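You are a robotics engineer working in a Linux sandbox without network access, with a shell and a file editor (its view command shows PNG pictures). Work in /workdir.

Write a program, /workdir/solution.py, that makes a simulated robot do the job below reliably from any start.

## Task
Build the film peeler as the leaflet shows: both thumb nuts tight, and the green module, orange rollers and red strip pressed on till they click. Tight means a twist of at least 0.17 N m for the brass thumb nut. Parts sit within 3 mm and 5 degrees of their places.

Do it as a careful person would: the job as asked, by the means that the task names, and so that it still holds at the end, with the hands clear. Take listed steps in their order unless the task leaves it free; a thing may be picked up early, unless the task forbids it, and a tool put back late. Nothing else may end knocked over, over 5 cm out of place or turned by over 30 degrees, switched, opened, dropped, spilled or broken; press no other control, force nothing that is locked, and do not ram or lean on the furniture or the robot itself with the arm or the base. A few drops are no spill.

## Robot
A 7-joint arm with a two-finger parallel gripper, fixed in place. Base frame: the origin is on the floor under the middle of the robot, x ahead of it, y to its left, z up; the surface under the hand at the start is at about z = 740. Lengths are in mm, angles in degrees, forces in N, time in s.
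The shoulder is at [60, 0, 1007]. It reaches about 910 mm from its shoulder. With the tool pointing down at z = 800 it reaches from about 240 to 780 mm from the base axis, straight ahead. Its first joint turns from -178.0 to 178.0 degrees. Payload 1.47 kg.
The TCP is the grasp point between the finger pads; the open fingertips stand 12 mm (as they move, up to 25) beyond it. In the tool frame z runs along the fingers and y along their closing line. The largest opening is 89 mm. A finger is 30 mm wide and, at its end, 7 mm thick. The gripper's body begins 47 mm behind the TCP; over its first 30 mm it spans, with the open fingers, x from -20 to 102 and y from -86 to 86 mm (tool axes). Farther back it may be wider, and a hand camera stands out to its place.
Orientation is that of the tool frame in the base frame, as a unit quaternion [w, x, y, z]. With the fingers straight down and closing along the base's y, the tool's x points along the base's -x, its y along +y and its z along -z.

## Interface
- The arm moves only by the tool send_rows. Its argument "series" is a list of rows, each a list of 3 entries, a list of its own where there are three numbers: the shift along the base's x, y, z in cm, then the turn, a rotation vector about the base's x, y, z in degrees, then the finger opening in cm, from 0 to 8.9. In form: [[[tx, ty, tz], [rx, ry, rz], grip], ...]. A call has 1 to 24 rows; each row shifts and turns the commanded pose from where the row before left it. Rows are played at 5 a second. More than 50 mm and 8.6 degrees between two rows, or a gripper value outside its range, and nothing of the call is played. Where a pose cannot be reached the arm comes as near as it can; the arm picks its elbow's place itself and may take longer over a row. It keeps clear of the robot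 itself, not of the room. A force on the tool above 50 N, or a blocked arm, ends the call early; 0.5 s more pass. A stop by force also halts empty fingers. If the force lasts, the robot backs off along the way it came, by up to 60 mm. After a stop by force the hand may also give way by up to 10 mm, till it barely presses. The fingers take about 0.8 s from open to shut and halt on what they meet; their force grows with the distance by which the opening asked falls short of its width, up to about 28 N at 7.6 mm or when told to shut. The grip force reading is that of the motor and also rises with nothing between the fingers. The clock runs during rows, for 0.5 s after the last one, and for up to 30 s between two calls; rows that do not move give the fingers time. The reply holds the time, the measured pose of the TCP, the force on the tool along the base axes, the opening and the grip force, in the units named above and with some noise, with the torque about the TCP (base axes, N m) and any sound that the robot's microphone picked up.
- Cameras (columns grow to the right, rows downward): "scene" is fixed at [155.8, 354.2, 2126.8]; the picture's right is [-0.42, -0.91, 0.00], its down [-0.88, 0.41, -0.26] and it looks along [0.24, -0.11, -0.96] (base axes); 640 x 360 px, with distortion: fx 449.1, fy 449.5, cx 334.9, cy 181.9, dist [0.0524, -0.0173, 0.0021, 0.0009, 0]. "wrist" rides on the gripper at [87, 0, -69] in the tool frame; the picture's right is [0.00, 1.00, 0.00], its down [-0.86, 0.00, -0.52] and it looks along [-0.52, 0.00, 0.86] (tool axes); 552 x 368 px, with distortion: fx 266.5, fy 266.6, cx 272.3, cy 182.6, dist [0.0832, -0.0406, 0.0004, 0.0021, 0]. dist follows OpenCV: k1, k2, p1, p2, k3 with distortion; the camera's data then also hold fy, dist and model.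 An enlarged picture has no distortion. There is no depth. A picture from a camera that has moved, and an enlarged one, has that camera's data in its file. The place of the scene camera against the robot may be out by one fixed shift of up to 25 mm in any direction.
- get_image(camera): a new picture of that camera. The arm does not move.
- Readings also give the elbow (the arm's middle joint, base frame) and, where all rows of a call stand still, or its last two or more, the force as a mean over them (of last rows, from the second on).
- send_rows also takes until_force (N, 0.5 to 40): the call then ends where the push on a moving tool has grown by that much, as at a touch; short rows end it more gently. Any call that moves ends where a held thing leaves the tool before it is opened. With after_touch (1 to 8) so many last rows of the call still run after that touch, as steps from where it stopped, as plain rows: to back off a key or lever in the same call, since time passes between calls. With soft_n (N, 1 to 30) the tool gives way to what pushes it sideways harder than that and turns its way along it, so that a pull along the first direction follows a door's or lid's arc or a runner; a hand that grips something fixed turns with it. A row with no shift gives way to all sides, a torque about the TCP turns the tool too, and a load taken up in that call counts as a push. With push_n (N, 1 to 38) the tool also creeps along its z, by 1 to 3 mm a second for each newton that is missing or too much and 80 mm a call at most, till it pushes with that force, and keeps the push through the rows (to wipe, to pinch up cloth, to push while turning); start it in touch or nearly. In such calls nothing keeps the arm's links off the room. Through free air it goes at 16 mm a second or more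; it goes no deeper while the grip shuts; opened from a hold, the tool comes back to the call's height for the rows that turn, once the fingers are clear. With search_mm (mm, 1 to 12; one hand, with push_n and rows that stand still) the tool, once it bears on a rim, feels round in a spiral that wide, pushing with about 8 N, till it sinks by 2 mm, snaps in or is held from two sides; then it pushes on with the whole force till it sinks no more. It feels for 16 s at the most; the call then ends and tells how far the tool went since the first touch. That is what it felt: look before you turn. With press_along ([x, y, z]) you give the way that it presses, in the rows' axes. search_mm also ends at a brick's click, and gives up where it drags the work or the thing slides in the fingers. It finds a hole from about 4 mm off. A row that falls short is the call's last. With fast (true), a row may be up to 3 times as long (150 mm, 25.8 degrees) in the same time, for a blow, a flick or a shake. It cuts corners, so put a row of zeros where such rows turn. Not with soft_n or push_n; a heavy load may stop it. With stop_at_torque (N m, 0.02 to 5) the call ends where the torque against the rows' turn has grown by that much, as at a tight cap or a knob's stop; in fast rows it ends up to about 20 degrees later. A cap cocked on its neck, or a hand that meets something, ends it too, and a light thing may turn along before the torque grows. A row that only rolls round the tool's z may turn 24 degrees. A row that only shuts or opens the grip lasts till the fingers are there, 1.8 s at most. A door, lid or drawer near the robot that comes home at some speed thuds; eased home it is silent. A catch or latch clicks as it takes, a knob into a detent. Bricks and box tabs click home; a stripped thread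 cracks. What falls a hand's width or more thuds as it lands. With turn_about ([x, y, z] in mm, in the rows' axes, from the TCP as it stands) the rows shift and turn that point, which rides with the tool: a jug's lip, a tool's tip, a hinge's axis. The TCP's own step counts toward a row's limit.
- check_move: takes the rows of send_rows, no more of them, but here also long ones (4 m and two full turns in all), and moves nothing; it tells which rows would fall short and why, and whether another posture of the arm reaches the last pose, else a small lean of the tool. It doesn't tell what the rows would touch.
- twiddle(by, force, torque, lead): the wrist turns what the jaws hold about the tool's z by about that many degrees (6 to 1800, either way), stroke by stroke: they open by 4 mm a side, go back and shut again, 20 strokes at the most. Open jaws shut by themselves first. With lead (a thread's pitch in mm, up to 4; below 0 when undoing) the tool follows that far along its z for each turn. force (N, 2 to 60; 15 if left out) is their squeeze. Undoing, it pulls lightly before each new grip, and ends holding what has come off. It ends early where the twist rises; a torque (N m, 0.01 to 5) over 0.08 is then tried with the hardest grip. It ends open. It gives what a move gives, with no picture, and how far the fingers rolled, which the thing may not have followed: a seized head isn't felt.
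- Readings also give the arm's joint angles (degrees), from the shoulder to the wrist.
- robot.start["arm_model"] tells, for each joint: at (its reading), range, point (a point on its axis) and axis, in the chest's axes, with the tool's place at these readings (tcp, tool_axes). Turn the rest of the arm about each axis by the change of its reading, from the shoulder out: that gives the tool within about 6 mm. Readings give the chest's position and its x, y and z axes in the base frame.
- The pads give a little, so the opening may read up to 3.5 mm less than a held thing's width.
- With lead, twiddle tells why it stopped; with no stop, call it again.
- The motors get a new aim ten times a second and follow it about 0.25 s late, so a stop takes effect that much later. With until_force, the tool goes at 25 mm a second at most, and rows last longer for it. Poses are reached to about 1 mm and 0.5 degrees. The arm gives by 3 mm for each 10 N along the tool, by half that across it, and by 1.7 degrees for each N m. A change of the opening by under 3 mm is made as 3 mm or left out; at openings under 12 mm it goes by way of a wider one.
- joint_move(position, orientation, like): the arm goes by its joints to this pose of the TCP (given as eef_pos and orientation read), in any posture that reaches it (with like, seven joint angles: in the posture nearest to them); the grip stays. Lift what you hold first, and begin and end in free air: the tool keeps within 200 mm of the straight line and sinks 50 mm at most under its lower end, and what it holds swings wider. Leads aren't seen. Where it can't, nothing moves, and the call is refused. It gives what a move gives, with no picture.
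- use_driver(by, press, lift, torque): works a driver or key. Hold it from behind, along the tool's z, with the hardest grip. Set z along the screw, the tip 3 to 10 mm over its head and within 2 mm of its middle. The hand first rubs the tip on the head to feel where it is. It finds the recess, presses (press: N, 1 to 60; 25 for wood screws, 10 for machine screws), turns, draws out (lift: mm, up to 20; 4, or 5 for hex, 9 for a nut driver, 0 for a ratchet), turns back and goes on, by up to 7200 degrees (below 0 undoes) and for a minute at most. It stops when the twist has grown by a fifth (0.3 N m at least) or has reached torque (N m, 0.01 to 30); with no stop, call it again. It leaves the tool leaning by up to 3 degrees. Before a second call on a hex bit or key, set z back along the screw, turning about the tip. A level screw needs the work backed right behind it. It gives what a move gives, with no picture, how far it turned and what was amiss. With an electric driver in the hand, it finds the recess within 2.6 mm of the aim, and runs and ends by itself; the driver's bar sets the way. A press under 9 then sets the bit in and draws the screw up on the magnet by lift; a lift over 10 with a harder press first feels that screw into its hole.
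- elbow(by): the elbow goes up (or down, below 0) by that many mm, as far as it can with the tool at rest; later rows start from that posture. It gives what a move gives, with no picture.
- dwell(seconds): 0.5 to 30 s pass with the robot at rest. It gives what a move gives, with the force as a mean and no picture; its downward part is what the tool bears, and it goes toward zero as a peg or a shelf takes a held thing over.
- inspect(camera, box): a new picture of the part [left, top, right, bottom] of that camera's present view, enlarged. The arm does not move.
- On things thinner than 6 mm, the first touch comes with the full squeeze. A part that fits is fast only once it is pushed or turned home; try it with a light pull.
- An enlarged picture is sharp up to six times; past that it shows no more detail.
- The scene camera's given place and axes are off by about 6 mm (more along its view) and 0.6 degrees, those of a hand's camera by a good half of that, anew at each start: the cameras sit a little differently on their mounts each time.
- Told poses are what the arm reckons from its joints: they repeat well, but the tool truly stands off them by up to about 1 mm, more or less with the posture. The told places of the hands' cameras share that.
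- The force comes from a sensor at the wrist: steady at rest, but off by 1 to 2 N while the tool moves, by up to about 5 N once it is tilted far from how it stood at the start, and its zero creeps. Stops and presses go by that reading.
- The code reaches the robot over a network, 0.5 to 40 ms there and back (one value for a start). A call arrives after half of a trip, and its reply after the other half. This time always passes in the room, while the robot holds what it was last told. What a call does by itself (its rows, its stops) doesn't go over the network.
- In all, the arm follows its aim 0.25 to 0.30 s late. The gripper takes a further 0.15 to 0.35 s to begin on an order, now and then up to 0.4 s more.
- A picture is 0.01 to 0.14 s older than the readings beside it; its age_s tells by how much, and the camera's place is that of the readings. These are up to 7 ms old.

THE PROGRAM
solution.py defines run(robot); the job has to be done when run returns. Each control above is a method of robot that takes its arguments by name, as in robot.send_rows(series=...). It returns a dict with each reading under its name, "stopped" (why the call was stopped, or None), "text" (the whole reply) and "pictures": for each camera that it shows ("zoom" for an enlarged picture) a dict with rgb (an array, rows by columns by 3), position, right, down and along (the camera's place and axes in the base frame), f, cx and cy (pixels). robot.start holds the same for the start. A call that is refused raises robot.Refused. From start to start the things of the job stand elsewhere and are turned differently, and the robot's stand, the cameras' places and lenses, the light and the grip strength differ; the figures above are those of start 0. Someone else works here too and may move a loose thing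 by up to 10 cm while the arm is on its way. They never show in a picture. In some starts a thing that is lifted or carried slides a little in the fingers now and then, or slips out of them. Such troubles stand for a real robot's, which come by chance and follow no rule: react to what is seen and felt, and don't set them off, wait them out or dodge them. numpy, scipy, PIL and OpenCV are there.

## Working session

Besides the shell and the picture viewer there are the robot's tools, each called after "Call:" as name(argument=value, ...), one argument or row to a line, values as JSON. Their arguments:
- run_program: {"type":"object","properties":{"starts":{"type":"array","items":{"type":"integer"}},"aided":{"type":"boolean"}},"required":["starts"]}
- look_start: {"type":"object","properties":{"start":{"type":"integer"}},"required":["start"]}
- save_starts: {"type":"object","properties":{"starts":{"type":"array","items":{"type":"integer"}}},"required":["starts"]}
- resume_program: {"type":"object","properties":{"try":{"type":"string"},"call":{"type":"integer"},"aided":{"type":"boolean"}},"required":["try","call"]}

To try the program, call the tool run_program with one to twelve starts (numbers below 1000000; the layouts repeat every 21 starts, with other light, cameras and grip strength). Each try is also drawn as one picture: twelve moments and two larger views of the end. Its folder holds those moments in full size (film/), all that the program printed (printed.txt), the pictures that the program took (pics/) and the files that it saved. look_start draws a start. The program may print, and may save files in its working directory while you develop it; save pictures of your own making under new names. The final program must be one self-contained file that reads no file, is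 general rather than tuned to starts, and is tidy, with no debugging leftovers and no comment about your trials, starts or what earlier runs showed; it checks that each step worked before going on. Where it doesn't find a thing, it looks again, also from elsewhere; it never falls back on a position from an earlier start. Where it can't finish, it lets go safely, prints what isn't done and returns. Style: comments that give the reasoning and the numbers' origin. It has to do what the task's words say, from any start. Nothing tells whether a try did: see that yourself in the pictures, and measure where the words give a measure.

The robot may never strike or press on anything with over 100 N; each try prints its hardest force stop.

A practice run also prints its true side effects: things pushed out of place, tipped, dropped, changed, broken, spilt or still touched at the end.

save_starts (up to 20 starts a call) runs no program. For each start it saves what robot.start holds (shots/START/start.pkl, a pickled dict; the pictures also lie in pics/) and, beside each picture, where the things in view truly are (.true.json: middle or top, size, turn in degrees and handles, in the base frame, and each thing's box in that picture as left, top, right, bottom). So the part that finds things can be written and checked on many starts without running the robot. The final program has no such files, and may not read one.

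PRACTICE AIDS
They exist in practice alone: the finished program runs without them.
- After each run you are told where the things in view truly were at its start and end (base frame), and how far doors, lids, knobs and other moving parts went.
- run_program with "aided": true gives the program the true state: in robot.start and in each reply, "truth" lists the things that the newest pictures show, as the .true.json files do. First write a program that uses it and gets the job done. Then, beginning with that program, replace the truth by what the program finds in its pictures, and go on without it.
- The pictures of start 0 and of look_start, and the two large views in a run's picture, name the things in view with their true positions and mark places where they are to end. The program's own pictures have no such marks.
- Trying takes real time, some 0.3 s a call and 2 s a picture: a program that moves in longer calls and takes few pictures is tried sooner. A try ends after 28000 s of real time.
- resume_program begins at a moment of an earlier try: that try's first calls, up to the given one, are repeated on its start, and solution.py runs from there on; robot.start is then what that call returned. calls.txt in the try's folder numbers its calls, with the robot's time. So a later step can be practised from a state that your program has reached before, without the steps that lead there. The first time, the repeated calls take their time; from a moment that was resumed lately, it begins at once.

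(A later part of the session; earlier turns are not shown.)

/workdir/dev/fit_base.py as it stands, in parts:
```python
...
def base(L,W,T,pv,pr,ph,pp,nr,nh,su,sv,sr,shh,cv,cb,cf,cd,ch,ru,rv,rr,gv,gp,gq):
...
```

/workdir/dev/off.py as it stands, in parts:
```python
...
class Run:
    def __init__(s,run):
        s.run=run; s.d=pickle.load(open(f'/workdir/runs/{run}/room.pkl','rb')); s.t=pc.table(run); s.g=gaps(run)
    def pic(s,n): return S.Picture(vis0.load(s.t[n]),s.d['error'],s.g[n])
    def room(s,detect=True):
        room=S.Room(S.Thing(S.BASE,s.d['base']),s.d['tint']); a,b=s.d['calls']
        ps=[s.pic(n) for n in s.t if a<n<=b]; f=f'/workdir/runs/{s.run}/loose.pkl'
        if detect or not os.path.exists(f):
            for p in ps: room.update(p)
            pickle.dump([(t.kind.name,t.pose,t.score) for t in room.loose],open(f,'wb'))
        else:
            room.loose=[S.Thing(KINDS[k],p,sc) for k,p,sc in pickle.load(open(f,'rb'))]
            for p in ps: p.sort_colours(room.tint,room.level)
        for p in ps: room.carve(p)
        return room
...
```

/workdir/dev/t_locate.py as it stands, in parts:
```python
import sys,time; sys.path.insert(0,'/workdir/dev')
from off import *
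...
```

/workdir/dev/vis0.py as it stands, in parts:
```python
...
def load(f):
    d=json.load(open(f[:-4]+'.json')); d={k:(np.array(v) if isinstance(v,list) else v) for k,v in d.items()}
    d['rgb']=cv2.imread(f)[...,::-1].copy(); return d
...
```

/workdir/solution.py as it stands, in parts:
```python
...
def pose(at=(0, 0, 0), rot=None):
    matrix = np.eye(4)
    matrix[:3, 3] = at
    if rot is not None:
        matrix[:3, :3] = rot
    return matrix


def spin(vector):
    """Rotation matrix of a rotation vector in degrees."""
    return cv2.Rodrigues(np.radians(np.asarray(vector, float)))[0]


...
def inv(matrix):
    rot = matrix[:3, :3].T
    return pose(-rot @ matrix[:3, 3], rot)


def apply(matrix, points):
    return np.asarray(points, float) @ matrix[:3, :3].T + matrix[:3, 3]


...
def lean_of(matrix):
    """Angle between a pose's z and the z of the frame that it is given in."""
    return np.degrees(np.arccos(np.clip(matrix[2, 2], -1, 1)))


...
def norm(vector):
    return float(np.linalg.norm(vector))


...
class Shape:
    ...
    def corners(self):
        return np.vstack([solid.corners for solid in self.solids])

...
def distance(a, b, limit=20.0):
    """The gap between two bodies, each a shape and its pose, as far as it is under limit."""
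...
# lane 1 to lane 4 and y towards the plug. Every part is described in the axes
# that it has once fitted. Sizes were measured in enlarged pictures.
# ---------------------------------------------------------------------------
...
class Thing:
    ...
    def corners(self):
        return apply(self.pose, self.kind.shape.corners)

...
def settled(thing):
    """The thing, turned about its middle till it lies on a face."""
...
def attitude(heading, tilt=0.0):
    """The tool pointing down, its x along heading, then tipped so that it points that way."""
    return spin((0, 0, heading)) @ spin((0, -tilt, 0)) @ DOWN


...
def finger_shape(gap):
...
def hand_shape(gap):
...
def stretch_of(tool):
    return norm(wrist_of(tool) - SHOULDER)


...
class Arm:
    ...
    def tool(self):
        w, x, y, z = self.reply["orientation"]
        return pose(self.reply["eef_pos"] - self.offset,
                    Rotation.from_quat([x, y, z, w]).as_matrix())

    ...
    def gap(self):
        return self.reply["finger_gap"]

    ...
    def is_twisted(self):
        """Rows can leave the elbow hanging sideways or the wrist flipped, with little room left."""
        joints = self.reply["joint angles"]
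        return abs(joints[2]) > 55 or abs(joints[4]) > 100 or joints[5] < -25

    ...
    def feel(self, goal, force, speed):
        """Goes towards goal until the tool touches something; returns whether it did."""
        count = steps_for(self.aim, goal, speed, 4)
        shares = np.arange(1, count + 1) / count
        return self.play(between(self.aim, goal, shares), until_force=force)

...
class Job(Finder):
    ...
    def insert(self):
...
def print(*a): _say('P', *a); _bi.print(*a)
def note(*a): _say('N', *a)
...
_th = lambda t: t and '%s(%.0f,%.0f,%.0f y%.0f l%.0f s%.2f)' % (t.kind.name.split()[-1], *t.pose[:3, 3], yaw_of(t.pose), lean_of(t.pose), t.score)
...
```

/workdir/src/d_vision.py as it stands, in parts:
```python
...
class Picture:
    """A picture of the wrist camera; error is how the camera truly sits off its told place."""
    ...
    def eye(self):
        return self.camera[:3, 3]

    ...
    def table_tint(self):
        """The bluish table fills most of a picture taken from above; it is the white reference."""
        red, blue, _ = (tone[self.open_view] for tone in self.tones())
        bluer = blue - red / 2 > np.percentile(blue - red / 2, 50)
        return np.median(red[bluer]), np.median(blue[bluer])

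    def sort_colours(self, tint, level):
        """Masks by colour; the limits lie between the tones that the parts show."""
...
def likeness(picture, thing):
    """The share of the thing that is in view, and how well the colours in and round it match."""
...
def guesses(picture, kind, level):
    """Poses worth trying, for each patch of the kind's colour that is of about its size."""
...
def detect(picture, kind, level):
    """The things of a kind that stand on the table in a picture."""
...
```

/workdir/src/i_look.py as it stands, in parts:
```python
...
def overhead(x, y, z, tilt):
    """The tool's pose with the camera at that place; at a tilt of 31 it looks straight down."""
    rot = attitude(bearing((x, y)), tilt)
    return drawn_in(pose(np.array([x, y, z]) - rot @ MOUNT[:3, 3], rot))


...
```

```bash
cd /workdir; cat > dev/mock.py <<'E'
"crude kinematic mock for logic smoke tests: mock.py GYMSTART seed pslip"
import sys,os,pickle,time; sys.path.insert(0,'/workdir/dev')
import numpy as np,cv2,types
os.makedirs(f'/tmp/mock{sys.argv[2]}',exist_ok=True); os.chdir(f'/tmp/mock{sys.argv[2]}'); os.system('rm -f *')
S=types.ModuleType('S'); sys.modules['S']=S; exec(compile(open('/workdir/solution.py').read(),'/workdir/solution.py','exec'),S.__dict__)
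R=S.Rotation; K={k.name:k for k in S.LEAFLET_ORDER}; rng=np.random.default_rng(int(sys.argv[2])); PS=float(sys.argv[3])
run=f'/workdir/runs/013_start{sys.argv[1]}'; base=S.Thing(S.BASE,pickle.load(open(run+'/room.pkl','rb'))['base']); level=base.pose[2,3]-16
things=[S.Thing(K[k],p) for k,p,_ in pickle.load(open(run+'/loose.pkl','rb'))]
COL={'pale':(205,205,195),'black':(25,25,27),'blue':(50,75,150),'green':(30,110,50),'red':(160,40,35),'orange':(200,105,40),'brass':(190,160,60),'steel':(200,200,190),None:(170,170,163)}
class Rob:
    class Refused(Exception): pass
    def __init__(s):
        s.T=S.pose((453,54,1006),S.attitude(180)); s.gap=89.; s.held=None; s.t=0; s.turned=0; s.start=s.rep(); s.start['pictures']={'wrist':s.render(None)}
    def rep(s,stop=None,text=''):
        x,y,z,w=R.from_matrix(s.T[:3,:3]).as_quat()
        return {'eef_pos':np.round(s.T[:3,3],1).tolist(),'orientation':[w,x,y,z],'finger_gap':s.gap,'force':[0,0,0],'joint angles':[0,0,60*(rng.random()<.02),0,0,50,0],'stopped':stop,'text':text,'time_s':s.t}
    def render(s,box):
        C=s.T@S.MOUNT; f,cx,cy=266.5,275.5,183.5
        if box: k=552/(box[2]-box[0]); f*=k; cx=(cx-box[0]+.5)*k-.5; cy=(cy-box[1]+.5)*k-.5
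        im=np.zeros((368,552,3),np.uint8); im[:]=(120,124,140); faces=[]; Ci=S.inv(C)
        for shape,place,dark in [(t.kind.shape,t.pose,0) for t in [base]+things]+[(S.finger_shape(round(s.gap)),s.T,1)]:
            for so in shape.solids:
                P=S.apply(Ci@place,so.corners); n=len(P)//2; U=P[:,:2]/np.maximum(P[:,2:],1)*f+[cx,cy]; eye=S.apply(S.inv(place),C[:3,3])
                if P[:,2].min()<3: continue
                for i,idx in enumerate([[j,(j+1)%n,(j+1)%n+n,j+n] for j in range(n)]+[list(range(n)),list(range(n,2*n))]):
                    if so.normals[i]@eye>so.offsets[i]:
                        N=place[:3,:3]@so.normals[i]; faces.append((S.apply(place,so.corners)[:,2].mean(),U[idx],np.array((25,25,27) if dark else COL[so.colour])*(.8+.2*N[2]+.06*N[0])))
        for _,U,c in sorted(faces,key=lambda a:a[0]): cv2.fillConvexPoly(im,(np.clip(U,-5000,5000)*16).astype(np.int32),tuple(map(float,c)),cv2.LINE_AA,4)
        d=dict(rgb=im,position=C[:3,3],right=C[:3,0],down=C[:3,1],along=C[:3,2],f=f,cx=cx,cy=cy); return d
    def get_image(s,camera): return {'pictures':{'wrist':s.render(None)}}
    def inspect(s,camera,box): return {'pictures':{'zoom':s.render(box)}}
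    def joint_move(s,position,orientation,like): w,x,y,z=orientation; s.T=S.pose(position,R.from_quat([x,y,z,w]).as_matrix()); return s.rep()
    def twiddle(s,**k):
        t=s.last; s.turned+=1; p=S.inv(base.pose)@t.pose; p[2,3]=32; t.pose=base.pose@p; s.held=None; s.gap=32.
        return s.rep('the twist at the wrist rose to the torque asked for' if s.turned>1 else None)
    def seat(s,t):
        p=S.inv(base.pose)@t.pose
        for q in t.kind.seats:
            if S.norm(p[:2,3]-q[:2])<2 and S.lean_of(p)<5: return base.pose[2,3]+q[2]+5.3*(t.kind is S.NUT)
    def drop(s,t,tumble):
        z=s.seat(t)
        if z: t.pose[2,3]=min(z,t.pose[2,3]); return
        if tumble:
            m=t.middle
            if abs(S.apply(S.inv(base.pose),m)[0])<180: m[0]=base.pose[0,3]-125
            t.pose=S.pose(m,R.random(random_state=int(rng.integers(1e6))).as_matrix())
        t.pose=S.settled(t).pose; t.pose[2,3]+=level-t.corners[:,2].min()
    def send_rows(s,series,**o):
        assert 1<=len(series)<=24
        for sh,ro,g in series: assert S.norm(sh)<=5 and S.norm(ro)<=8.6
        for sh,ro,g in series:
            s.t+=.2; s.T=S.pose(s.T[:3,3]+10*np.array(sh),S.spin(ro)@s.T[:3,:3])
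            if S.stretch_of(s.T)>649.5: print('REACH',S.stretch_of(s.T))
            if s.held:
                t=s.held[0]; t.pose=s.T@s.held[1]
                if g>0: s.held=None; s.drop(t,0); s.gap=g*10
                elif S.norm(sh)>1.5 and rng.random()<PS: s.held=None; s.drop(t,1); s.gap=0.; S.note('SLIP',S._th(t)); return s.rep('stopped: the held thing left the tool')
                else:
                    z=s.seat(t); under=z-t.pose[2,3] if z else level-t.corners[:,2].min()
                    if under>0 and 'until_force' in o and sh[2]<0:
                        s.T[2,3]+=under; t.pose=s.T@s.held[1]; return s.rep('touch','heard: snap' if z and t.kind.clicks and o['until_force']>10 else '')
            elif g==0 and s.gap>0:
                G=S._job[0].grip; t=G and min(things,key=lambda t:S.norm(t.middle-G.thing.middle)); s.gap=0.
                if t and rng.random()<PS*3: t.pose=S.pose((-60,rng.uniform(-60,60),0))@t.pose; S.note('MOVED',S._th(t))
                elif t and S.norm(t.middle-G.thing.middle)<4: t.pose=G.tool@G.in_hand; s.held=(t,S.inv(s.T)@t.pose); s.gap=G.hold.width-1; s.last=t; s.turned=0
            else:
                s.gap=g*10
                if g==0 and 'until_force' in o and s.T[2,3]<level+41: s.T[2,3]=level+41; return s.rep('touch')
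            for shape,place in [(S.hand_shape(round(s.gap)),s.T)]:
                for t in [base]+things:
                    if S.norm(t.middle-s.T[:3,3])<200 and not(s.held and t is s.held[0]) and g>0 and S.distance((shape,place),t.body,1)<-1.5: S.note('COLLIDE',S._th(t))
        return s.rep()
S.run(Rob()); print('placed',sum(Rob.seat(None,t) is not None for t in things),'of',len(things))
E
export OMP_NUM_THREADS=1; (timeout 500 python3 dev/mock.py 1 1 0 > /tmp/a.txt 2>&1 &  timeout 500 python3 dev/mock.py 4 2 0.02 > /tmp/b.txt 2>&1; wait); tail -20 /tmp/a.txt /tmp/b.txt; tail -n 3 /tmp/mock?/log.txt
```

```text
==> /tmp/mock1/log.txt <==
 #11 get_image
P Stopped: the base is nowhere to be seen. Not done: green module, frame, servo, clamp bar, thumb nut, pinch roller, orange roller, red strip.
real 0 cpu 1

==> /tmp/mock2/log.txt <==
 #11 get_image
P Stopped: the base is nowhere to be seen. Not done: green module, frame, servo, clamp bar, thumb nut, pinch roller, orange roller, red strip.
real 0 cpu 1tail: option used in invalid context -- 2
```

```bash
cd /workdir; sed 's/^S.run(Rob.*//' dev/mock.py > /tmp/m.py; cat >> /tmp/m.py <<'E'
r=Rob(); r.T=S.overhead(560,220,740+450,22); p=S.Picture(r.render(None),np.eye(4),89); tint=p.table_tint(); p.sort_colours(tint,740)
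print(tint,{k:int(v.sum()) for k,v in p.colours.items()}); print([[S.likeness(p,S.Thing(S.BASE,q)) for q in g] for g in S.guesses(p,S.BASE,740)]); print([b.score for b in S.detect(p,S.BASE,740)])
cv2.imwrite('/workdir/pics/s.png',p.rgb[...,::-1])
E
python3 /tmp/m.py 1 1 0
```

```text
(np.float32(-0.10948324), np.float32(0.28518152)) {'table': 105, 'black': 358, 'pale': 155780, 'steel': 49, 'blue': 1310, 'green': 489, 'red': 837, 'orange': 938, 'brass': 12145}
[]
[]
```

View /workdir/pics/s.png

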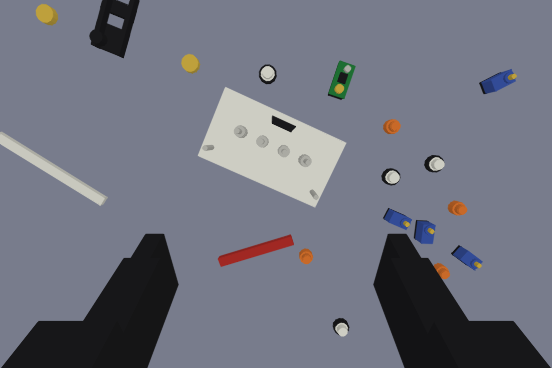

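```bash
cd /workdir; sed -i 's/d=dict(rgb=im,/im=np.clip(im+rng.normal(0,1.2,im.shape),0,255).astype(np.uint8); d=dict(rgb=im,/' dev/mock.py
export OMP_NUM_THREADS=1; (timeout 550 python3 dev/mock.py 1 1 0 > /tmp/a.txt 2>&1 &  timeout 550 python3 dev/mock.py 4 2 0.02 > /tmp/b.txt 2>&1; wait); tail -n 20 /tmp/a.txt /tmp/b.txt; tail -n 3 /tmp/mock?/log.txt
```

```text
==> /tmp/a.txt <==
Setback: the frame does not sit on its place.
Setback: the frame does not sit on its place.
Setback: the fingers shut to 0.0 mm at the clamp bar.
Setback: the fingers shut to 0.0 mm at the clamp bar.
Setback: the clamp bar does not sit on its place.
Stopped: no clamp bar that can be gripped is to be seen. Not done: clamp bar, thumb nut, pinch roller, orange roller, red strip.
placed 6 of 18

==> /tmp/b.txt <==
Setback: the arm was stopped: the held thing left the tool.
Setback: the fingers shut to 0.0 mm at the servo.
Setback: the clamp bar does not sit on its place.
Stopped: no clamp bar that can be gripped is to be seen. Not done: clamp bar, thumb nut, pinch roller, orange roller, red strip.
placed 6 of 18
==> /tmp/mock1/log.txt <==
survey -> ['bar(495,220,764 y-90 l90 s0.76)', 'roller(398,92,739 y115 l0 s0.79)', 'roller(468,-140,739 y164 l0 s0.73)', 'roller(581,-109,739 y74 l0 s0.76)', 'roller(658,57,739 y74 l0 s0.80)', 'roller(298,-28,739 y50 l0 s0.80)', 'roller(584,18,739 y51 l0 s0.77)', 'roller(634,-38,739 y50 l0 s0.79)', 'roller(652,274,739 y7 l0 s0.79)', 'strip(371,175,739 y131 l0 s0.82)', 'nut(594,615,739 y87 l0 s0.82)', 'nut(616,390,739 y96 l0 s0.87)'] cpu2
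P Stopped: no clamp bar that can be gripped is to be seen. Not done: clamp bar, thumb nut, pinch roller, orange roller, red strip.
real 145 cpu 138

==> /tmp/mock2/log.txt <==
survey -> ['bar(547,175,759 y-90 l90 s0.72)', 'roller(581,-104,740 y46 l0 s0.79)', 'roller(698,15,740 y1 l0 s0.77)', 'roller(770,-81,740 y136 l0 s0.78)', 'roller(888,-87,740 y136 l0 s0.83)', 'roller(430,-162,740 y159 l0 s0.79)', 'roller(481,104,740 y61 l0 s0.78)', 'roller(692,-181,740 y10 l0 s0.78)', 'roller(777,-187,740 y32 l0 s0.79)', 'strip(714,126,740 y65 l0 s0.82)', 'nut(624,575,740 y72 l0 s0.80)', 'nut(472,205,740 y91 l0 s0.83)'] cpu2
P Stopped: no clamp bar that can be gripped is to be seen. Not done: clamp bar, thumb nut, pinch roller, orange roller, red strip.
real 123 cpu 114
```

```bash
cd /workdir; wc -l src/*.py solution.py; ls /tmp/mock* 2>/dev/null | head
```

```text
   251 src/a_geom.py
   228 src/b_parts.py
    51 src/c_hand.py
   428 src/d_vision.py
   226 src/e_arm.py
   159 src/f_room.py
   188 src/g_grips.py
   144 src/h_carry.py
   151 src/i_look.py
   238 src/j_job.py
  2146 solution.py
  4210 total
/tmp/mock1:
fit_0006_base.jpg
fit_0006_base.pkl
fit_0009_base.jpg
fit_0009_base.pkl
fit_0012_base.jpg
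fit_0012_base.pkl
fit_0015_base.jpg
fit_0015_base.pkl
fit_0018_base.jpg
```

```bash
cd /workdir; cat src/j_job.py
```

```text
# ---------------------------------------------------------------------------
# The job.
# ---------------------------------------------------------------------------

TIGHT = 0.24            # N m: the 0.17 asked for, with a margin for the wrist sensor's error
SETBACKS = 8            # how often one step of the leaflet may go wrong


class Impasse(Exception):
    """The job cannot be finished."""


class Job(Finder):
    def choose(self, kind):
        """A grip on the next part of a kind. First comes one that has fallen, as it may be in the
        way; then one that can be fitted at once, the surest and nearest first."""
        room = self.room
        for shift in (50, -50, None):
            parts = sorted(room.loose_of(kind), key=lambda thing: apart(thing.pose, room.base.pose)
                           + 3000 * max(0, 0.75 - thing.score))
            grips = itertools.chain(
                (plan_grip(room, thing) for thing in parts if not room.stands(thing)),
                (best_grip(room, fitting_grips(thing, None)) for thing in parts),
                (plan_grip(room, thing) for thing in parts))
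            grip = next(filter(None, grips), None)
            if grip or not room.vacant(kind):
                return grip
            if shift:
                pictures = self.survey(shift)
                if len(room.loose_of(kind)) < len(room.vacant(kind)):
                    self.examine(kind, [spot for picture in pictures
                                        for spot in room.strangers(picture, kind)], [])
        raise Impasse(f"no {kind.name} that can be gripped is to be seen")

    def approach(self, grip):
        """Brings the hand before a part and looks again, since it may have been moved meanwhile.
        Returns the corrected grip, or None if another has to be chosen."""
        room, kind = self.room, grip.thing.kind
        self.arm.opening = grip.opening
        self.travel(backed(grip.tool, STAND_OFF))
        picture, count = self.arm.picture(), len(room.loose_of(kind))
        room.update(picture)
        near = [thing for thing in room.loose_of(kind) if norm(thing.middle - grip.thing.middle) < 15]
        if not near:
            self.lost = grip.thing if len(room.loose_of(kind)) < count else None
            return None
        seen = self.measure(picture, near[0])
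        room.forget(near[0])
        if not seen:
            self.lost = near[0]
            return None
        room.loose.append(seen)
        room.carve(picture)
        again = plan_grip(room, seen, grip.tool)
        if again and angle_between(again.tool, grip.tool) < 21 and apart(again.tool, grip.tool) < 20:
            return again
        return None

    def pick(self, kind):
        """Takes a part as it is held for fitting; one that lies badly is first set down better.
        Returns False if it turns out that none is needed any more."""
        for _ in range(12):
            if self.lost:
                self.search()
            grip = self.room.vacant(kind) and self.choose(kind)
            if not grip:
                return False
            grip = self.approach(grip)
            if grip and grip.fits:
                self.take(grip)
                return True
            if grip:
                place = resting_place(self.room, grip, grip.thing.middle)
                self.take(grip)
                self.set_down(*place)
        raise Trouble(f"the {kind.name} could not be taken")

    def sight(self):
        """Measures the base and the held part from one place, so that the camera's errors
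        cancel; the part may have slid in the fingers."""
        room, picture = self.room, self.arm.picture()
        expected = Thing(self.held.kind, picture.tool @ self.held.pose)
        zoom = self.arm.enlarged(picture, expected.corners, 8)
        turn = bool(expected.kind.period)
        # One view tells depth poorly, so height and lean are only set free if it did slide.
        part = fit([zoom], expected, (3, 3, 0, 0, 0, turn), 5, room.peeler)
        if apart(part.pose, expected.pose) > 1.2 or part.score < 0.6:
            part = fit([zoom], expected, (3, 3, 3, 4, 4, turn), 7, room.peeler)
            part = fit([zoom], part, (3, 3, 3, 4, 4, turn), 1.5, room.peeler)
        base = fit([picture], room.base, (2, 2, 0.3, 0, 0, 1), 2.5, room.peeler[1:] + [part])
        if part.score < 0.4 or base.score < 0.4:
            raise Trouble(f"the {part.kind.name} is not to be made out over its place")
        room.base = base
        self.held = Thing(part.kind, inv(zoom.tool) @ part.pose)

    def tool_at(self, seat, height):
        """The tool's pose that has the held part that high above its seat."""
        return self.room.base.pose @ raised(seat, height) @ inv(self.held.pose)

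    def height(self, seat):
        return (inv(self.room.base.pose @ seat) @ self.carried.pose)[2, 3]

    def bring(self):
        """Brings the held part over a seat, unless it has fallen on to one; returns that seat."""
        kind, place = self.held.kind, inv(self.room.base.pose) @ self.carried.pose
        turns = np.arange(0, 360, kind.period) if kind.period else (0, yaw_of(place))
        seats = [[seat @ flat(0, 0, 0, turn) for turn in turns] for seat in self.room.vacant(kind)]
        for seat in itertools.chain(*seats):
            if (norm((seat - place)[:2, 3]) < 2.5 and place[2, 3] < kind.mouth
                    and angle_between(seat, place) < 3):
                return seat
        seat = min(seats[0] if kind.period else seats[0][:1],
                   key=lambda seat: abs(roll_of(self.tool_at(seat, 0))))
        self.lift_off()
        self.travel(self.tool_at(seat, kind.mouth - seat[2, 3] + 10))
        return seat

    def lower(self, seat):
        """Lowers the held part on to its seat; where it lands on a rim, it feels for the hole."""
        arm, kind = self.arm, self.held.kind
        mouth = kind.mouth - seat[2, 3]
        # A loose fit drops all the way and a click fit to within 2 mm; a nut meets its thread 5.5 mm
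        # up. Each limit lies between that and the height of the rim.
        home = 8.5 if kind is NUT else 2.5 if kind.clicks else 6
        for _ in range(3):
            touched = False
            if self.height(seat) > mouth:
                self.sight()
                arm.move(self.tool_at(seat, mouth + 3), 10)
                touched = arm.feel(self.tool_at(seat, max(mouth - 6, -4)), 3, 1)
            if not touched:
                arm.feel(self.tool_at(seat, -4), 4, 2)
            note("   lowered", round(self.height(seat), 2))
            for radius in (2, 3):
                if self.is_gripping and self.height(seat) > home:
                    arm.push(30 if kind.clicks else 8, search_mm=radius)
                    note("   searched", round(self.height(seat), 2))
            if not self.is_gripping:
                raise Trouble(f"the {kind.name} is no longer in the fingers")
            if self.height(seat) <= home:
                return
            arm.feel(raised(arm.aim, mouth + 10 - self.height(seat)), 9, 3)
        raise Trouble(f"the {kind.name} does not go down on to its place")

    def press(self, seat, clicks):
        """Pushes the held part home, no harder than it takes; push fits need 6 to 30 N."""
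        for force in (12, 20, 30, 36):
            if self.arm.clicks > clicks:
                return
            # The arm gives by 3 mm for each 10 N.
            self.arm.feel(raised(self.arm.aim, -3 - force / 2.5), force, 1)
        if self.arm.clicks == clicks and self.height(seat) > 1.5:
            raise Trouble(f"the {self.held.kind.name} does not click")

    def tighten(self):
        """Runs the nut down its 1 mm thread, till the twist has stopped it twice in a row."""
        stops = 0
        for _ in range(8):
            stop = self.arm.call("twiddle", by=90 if stops else 1800, force=15, torque=TIGHT,
                                 lead=1.0)["stopped"] or ""
            stops = stops + 1 if "torque asked" in stop else 0
            if stops == 2:
                return
            if "nothing" in stop:
                break
        self.lose()
        raise Trouble("the thumb nut does not come tight")

    def check(self, part):
        """Whether a part that was just let go sits on its seat, within the task's 3 mm and 5
        degrees. One picture mostly tells; in doubt it is looked at from all round."""
        room, picture = self.room, self.arm.picture()
        seen = fit([self.arm.enlarged(picture, part.corners, 8)], part,
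                   (0.5, 0.5, 5, 2, 2, 2 * bool(part.kind.period)), 4, room.peeler)
        if seen.score > 0.55 and alike(seen, part, 5, 4) and (seen.pose - part.pose)[2, 3] < 2.2:
            return True
        self.lost = part
        self.rise(150)
        seen = self.look_round(part.kind, part.middle)
        self.lost = None if seen else part
        if seen and not alike(seen, part, 3, 5):
            room.enter(seen)
        return bool(seen) and alike(seen, part, 3, 5)

    def insert(self):
        kind, clicks = self.held.kind, self.arm.clicks
        seat = self.bring()
        self.lower(seat)
        if kind.clicks:
            self.press(seat, clicks)
        if kind is NUT:
            self.tighten()
        note("   home", round(self.height(seat), 2))
        self.let_go(max(self.grip.opening, self.arm.gap))
        if not self.check(Thing(kind, self.room.base.pose @ seat)):
            raise Trouble(f"the {kind.name} does not sit on its place")
        self.room.fitted.append(Thing(kind, seat))

    def recover(self):
        """After a step that went wrong: sets aside what is still held, to take it afresh."""
        if self.held and self.is_gripping:
            grip = replace(self.grip, in_hand=self.held.pose)
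            self.set_down(*resting_place(self.room, grip, self.carried.middle))
            self.room.follow_base(next(self.views(self.room.base.middle, 350)))
        elif self.held:
            self.lose()

    def build(self):
        base, tint = self.find_base()
        self.room = Room(self.calibrate(base), tint)
        self.survey()
        for kind in LEAFLET_ORDER:
            setbacks = 0
            while self.room.vacant(kind):
                try:
                    self.recover()
                    if self.pick(kind):
                        self.insert()
                except Trouble as trouble:
                    print(f"Setback: {trouble}.")
                    setbacks += 1
                    if setbacks > SETBACKS:
                        raise


def run(robot):
    job = Job(robot)
    try:
        job.build()
        print("The film peeler is built.")
    except (Trouble, Impasse) as reason:
        left = [kind.name for kind in LEAFLET_ORDER if not job.room or job.room.vacant(kind)]
        print(f"Stopped: {reason}. Not done: {', '.join(left)}.")
    finally:
        if job.room:
            job.withdraw()
```

```bash
cd /workdir; cat src/h_carry.py src/i_look.py
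```

```text
# ---------------------------------------------------------------------------
# Moving about, taking and setting down.
# ---------------------------------------------------------------------------

class Carrier:
    def __init__(self, robot):
        self.arm = Arm(robot)
        self.room = None
        self.held = None        # the part in the fingers, in the tool's axes
        self.grip = None        # how it was taken
        self.lost = None        # a part that has to be looked for, where it last was

    @property
    def carried(self):
        return Thing(self.held.kind, self.arm.tool @ self.held.pose)

    @property
    def is_gripping(self):
        """The pads give by up to 3.5 mm."""
        return self.arm.opening == 0 and -3.5 < self.arm.gap - self.grip.hold.width < 1.5

    def bodies(self, tool):
        """The hand and what it holds, with the tool at that pose."""
        if self.held:
            return self.room.hand(tool, self.arm.gap) + [(self.held.kind.shape, tool @ self.held.pose)]
        return self.room.hand(tool, self.arm.opening)

    def above(self, tool, height):
        """The pose raised as far as needed to have hand and part that high above the table."""
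        return raised(tool, max(0.0, self.room.level + height - lowest(self.bodies(tool))))

    def rise(self, height):
        goal = self.above(self.arm.aim, height)
        if apart(goal, self.arm.aim) > 0.5:
            self.arm.move(drawn_in(goal), 30)

    def clear_height(self, tool):
        """The least z of the TCP, from the pose's own up, with 8 mm of room all round.

        Parts are carried low, so that one that slips does not fall far. The empty hand stays
        above any part that may have been put in its way.
        """
        tool = self.above(tool, 20 if self.held else 55)
        for extra in range(0, 166, 15):
            if self.room.clearance(self.bodies(drawn_in(raised(tool, extra))), enough=8) >= 8:
                return tool[2, 3] + extra
        return np.inf

    def travel(self, goal):
        """Swings round to goal, over what lies in the way, or round it on the robot's side."""
        if self.arm.is_twisted and not self.held:
            self.untwist()
        start, speed = self.arm.aim, 25 if self.held else 38
        shares, ends = eased(start, goal, speed), (start[2, 3], goal[2, 3])
        for detour in (0, 60, 120):
            route = [at_height(nearer(tool, detour * np.sin(np.pi * share)), min(ends))
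                     for share, tool in zip(shares, swung(start, goal, shares))]
            heights = np.array([self.clear_height(tool) for tool in route])
            if np.isfinite(heights[1:-1]).all():
                break
        heights[np.isinf(heights)] = max(*ends, self.room.level + 200)
        heights[[0, -1]] = np.maximum(heights[[0, -1]], ends)
        # One hump, a step wider than the obstacles, with slopes of 45 degrees.
        heights = maximum_filter1d(heights, 3)
        heights = np.minimum(np.maximum.accumulate(heights), np.maximum.accumulate(heights[::-1])[::-1])
        run = np.cumsum([0] + [max(apart(a, b), 3 * angle_between(a, b))
                               for a, b in zip(route, route[1:])])
        route = [drawn_in(at_height(tool, (heights - np.abs(run - here)).max()))
                 for tool, here in zip(route, run)]
        self.arm.play(straight(start, route[0], speed) + route[1:] + straight(route[-1], goal, speed))

    def untwist(self):
        """Straightens the arm high up and near the robot, as the hand swings wide on the way."""
        with suppress(Trouble):
            self.rise(200)
        heading = bearing(self.arm.aim[:3, 3])
        spot = apply(flat(*SHOULDER[:2], self.room.level, heading), (450, 0, 260))
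        with suppress(Trouble):
            self.arm.unwind(pose(spot, attitude(heading)))

    def take(self, grip):
        """Shuts the fingers on a part, from the stand-off before it."""
        arm, room, name = self.arm, self.room, grip.thing.kind.name
        room.forget(grip.thing)
        self.grip, self.lost, arm.opening = grip, grip.thing, grip.opening
        arm.move(backed(grip.tool, 30))
        touched = arm.feel(grip.tool, 3, 4)
        arrived = not touched or apart(arm.tool, grip.tool) < 2.5
        if arrived:
            if touched:
                arm.move(raised(arm.aim, 1))
            arm.grip(0)
        if not self.is_gripping:
            gap = arm.gap
            if gap > 2:         # with nothing there, the part was moved and the grip is not to blame
                room.failures.append(grip.tool)
            self.let_go(grip.opening)
            raise Trouble(f"the fingers shut to {gap} mm at the {name}" if arrived
                          else f"the fingers met something on their way to the {name}")
        place = inv(arm.tool) @ grip.tool @ grip.in_hand
        place[1, 3] = grip.in_hand[1, 3]                    # the fingers centre it between them
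        self.held, self.lost = Thing(grip.thing.kind, place), None

    def let_go(self, opening):
        self.held = None
        self.arm.grip(opening)
        self.arm.move(backed(self.arm.aim, 45), 20)

    def lose(self):
        """Opens the hand where it is; the part will have to be looked for."""
        self.lost = self.carried
        self.let_go(max(self.grip.opening, self.arm.gap + 4))

    def lift_off(self):
        """On the peeler a part may be caught on a pin, so it is drawn up clear of them gently."""
        goal = self.above(self.arm.aim, PLATE + PIN_TOP + 5)
        if self.room.on_the_peeler(self.carried.middle) and self.arm.feel(goal, 9, 3):
            self.room.failures.append(self.grip.tool)
            self.lose()
            raise Trouble(f"the {self.lost.kind.name} is caught")

    def set_down(self, tool, there):
        """Sets the held part on the table, by touch, since it may have slid in the fingers."""
        self.lift_off()
        self.travel(raised(tool, 12))
        self.arm.feel(raised(tool, -4), 2, 1.2)
        self.let_go(self.grip.opening + 4)
        if self.room.stands(there):
            self.room.loose.append(there)
        else:
            self.lost = there   # on its side it may roll

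    def withdraw(self):
        """Lowers what is still held on to what is under it, and takes the hand away."""
        with suppress(Trouble):
            if self.held and self.is_gripping:
                self.arm.feel(raised(self.arm.aim, self.room.level - 3 - lowest(
                    self.bodies(self.arm.aim))), 3, 2)
        with suppress(Trouble):
            if self.held:
                self.lose()
            self.rise(200)


# ---------------------------------------------------------------------------
# Looking for things.
# ---------------------------------------------------------------------------

TABLE = 740.0           # its height as the task gives it, good enough to find the base
# Roll and tilt of the tool for looking at a spot: three that differ most, then ones for far spots.
VIEWS = ((-70, 0), (0, 40), (70, 0), (0, 0), (-35, 20), (35, 20), (-30, 45), (30, 45), (0, 60),
         (-20, 60), (20, 60), (-120, 0), (120, 0))


def viewpoint(target, heading, tilt, far):
    """The tool's pose in which the camera looks at target from that far."""
    rot = attitude(heading, tilt)
    return pose(target - rot @ apply(MOUNT, (0, 0, far)), rot)


def overhead(x, y, z, tilt):
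    """The tool's pose with the camera at that place; at a tilt of 31 it looks straight down."""
    rot = attitude(bearing((x, y)), tilt)
    return drawn_in(pose(np.array([x, y, z]) - rot @ MOUNT[:3, 3], rot))


class Finder(Carrier):
    def find_base(self):
        self.arm.unwind(overhead(560, 0, TABLE + 450, 22))
        for x, y in ((560, 0), (560, 220), (560, -220), (650, 100), (480, -100)):
            self.arm.move(overhead(x, y, TABLE + 450, 22))
            picture = self.arm.picture()
            tint = picture.table_tint()
            picture.sort_colours(tint, TABLE)
            found = [base for base in detect(picture, BASE, TABLE) if base.score > 0.7]
            if found:
                return max(found, key=lambda base: base.score), tint
        raise Trouble("the base is nowhere to be seen")

    def calibrate(self, base):
        """The camera sits some millimetres and up to a degree off its told place. The base is
        measured from six sides; only the right correction makes all six agree."""
        sights, corners = [], BASE.shape.corners[::8]
        for heading, tilt, far in ((0, 30, 300), (-70, 0, 240), (-50, 35, 210),
                                   (0, 0, 200), (50, 35, 210), (70, 0, 240)):
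            self.arm.move(viewpoint(apply(base.pose, (0, 0, 15)), heading, tilt, far))
            picture = self.arm.enlarged(self.arm.picture(), base.corners, 15)
            seen = fit([picture], base, (10, 10, 8, 2, 2, 4), 14)
            seen = fit([picture], seen, (10, 10, 8, 2, 2, 4), 1.5)
            if seen.score > 0.6:
                sights.append((picture, picture.pixels(apply(seen.pose, corners))))
        if len(sights) < 4:
            raise Trouble("the base could not be measured")

        def misses(values, plate):
            place = base.pose @ nudge(values[6:])
            return np.concatenate([
                (picture.project(apply(inv(picture.told @ nudge(values[:6])) @ place, corners))
                 - pixels).ravel() / picture.scale(place[:3, 3]) for picture, pixels in sights]
                + [[30 * (place[2, 3] - z) for z in plate]])

        def solve(*plate):
            values = least_squares(misses, np.zeros(12), args=(plate,)).x
            return nudge(values[:6]), Thing(BASE, base.pose @ nudge(values[6:]))

        self.arm.camera_error, base = solve(self.feel_plate(solve()[1]))
        return base

    def feel_plate(self, base):
        """The plate's height by a light touch on its bare back corner: pictures tell depth worst,
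        and the fingertips have to be right to a millimetre."""
        spot = base.pose @ pose((-62, 38, fingertip(0)), attitude(90))
        self.arm.opening = 0
        self.arm.move(raised(spot, 80))
        self.arm.move(raised(spot, 5))
        touched = self.arm.feel(raised(spot, -4), 2, 0.7)
        height = self.arm.tool[2, 3] - 25
        self.arm.move(raised(spot, 80))
        if not touched:
            raise Trouble("the base is not felt where it is seen")
        return height

    def survey(self, shift=0.0):
        """Looks over the table round the base, from above all that stands on it."""
        room, pictures = self.room, []
        self.arm.opening = WIDEST
        self.rise(290)
        for x, y, tilt in ((720, 110, 34), (680, 330, 36), (500, 300, 18), (500, 0, 18),
                           (500, -300, 18), (680, -330, 36), (720, -110, 34)):
            self.arm.move(overhead(x - abs(shift), room.base.pose[1, 3] + y + shift,
                                   room.level + 410, tilt))
            pictures.append(self.arm.picture())
            room.update(pictures[-1])
        for picture in pictures:
            room.carve(picture)
        return pictures

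    def views(self, spot, far):
        """Pictures of a spot, one side after the other."""
        room, self.arm.opening = self.room, WIDEST
        tools = [viewpoint(spot, bearing(spot) + roll, tilt, far) for roll, tilt in VIEWS]
        tools = [tool for tool in tools
                 if in_reach(tool) and room.clearance(room.hand(tool, WIDEST), enough=10) >= 10]
        for tool in sorted(sorted(tools, key=lambda tool: bend_of(tool) < 5)[:3], key=roll_of):
            self.travel(tool)
            picture = self.arm.picture()
            picture.sort_colours(room.tint, room.level)
            yield picture

    def look_round(self, kind, spot):
        """How a part lies at a spot, or None if there is none."""
        room, size, pictures, zooms = self.room, kind.shape.size.max(), [], []
        for picture in self.views(spot, 190 + 0.7 * size):
            pictures.append(picture)
            zooms.append(self.arm.enlarged(picture, spot[None], size / 2 + 22))
        seated = [Thing(kind, room.base.pose @ seat) for seat in room.vacant(kind)]
        return locate(pictures, zooms, kind, spot, room.things, room.level, seated) if zooms else None

    def examine(self, kind, spots, done):
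        """Looks round the first spots that are not yet done, till it has found a part."""
        for spot in spots:
            if len(done) < 5 and all(norm((spot - other)[:2]) > 15 for other in done):
                done.append(spot)
                thing = self.look_round(kind, spot)
                if thing:
                    self.room.enter(thing)
                    return True
        return False

    def search(self):
        """Finds the lost part: from high up by its colour, then from close by."""
        room, kind, last, done = self.room, self.lost.kind, self.lost.middle, []
        last[2] = room.level + (PLATE + 20 if room.on_the_peeler(last) else 10)
        self.rise(150)
        for picture in self.views(last, 350):
            room.strike_off(picture)
            spots = sorted(room.strangers(picture, kind), key=lambda spot: norm(spot - last))
            if self.examine(kind, spots[:2], done):
                break
        else:
            self.examine(kind, [last], [])
        self.lost = None

    def measure(self, picture, thing):
        """A loose part's exact place, or None if a close look shows that it does not lie so."""
        zoom = self.arm.enlarged(picture, thing.corners, 8)
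        others = [other for other in self.room.things if other is not thing]
        guesses = [thing] + ([] if thing.all_round else half_turns(thing)[:2])
        seen = max((fit([zoom], guess, LYING, 3, others) for guess in guesses),
                   key=lambda seen: seen.evidence)
        if seen.score > 0.4 if thing.all_round else seen.score > 0.55 and self.room.stands(seen):
            return replace(seen, all_round=thing.all_round)
        return None
```

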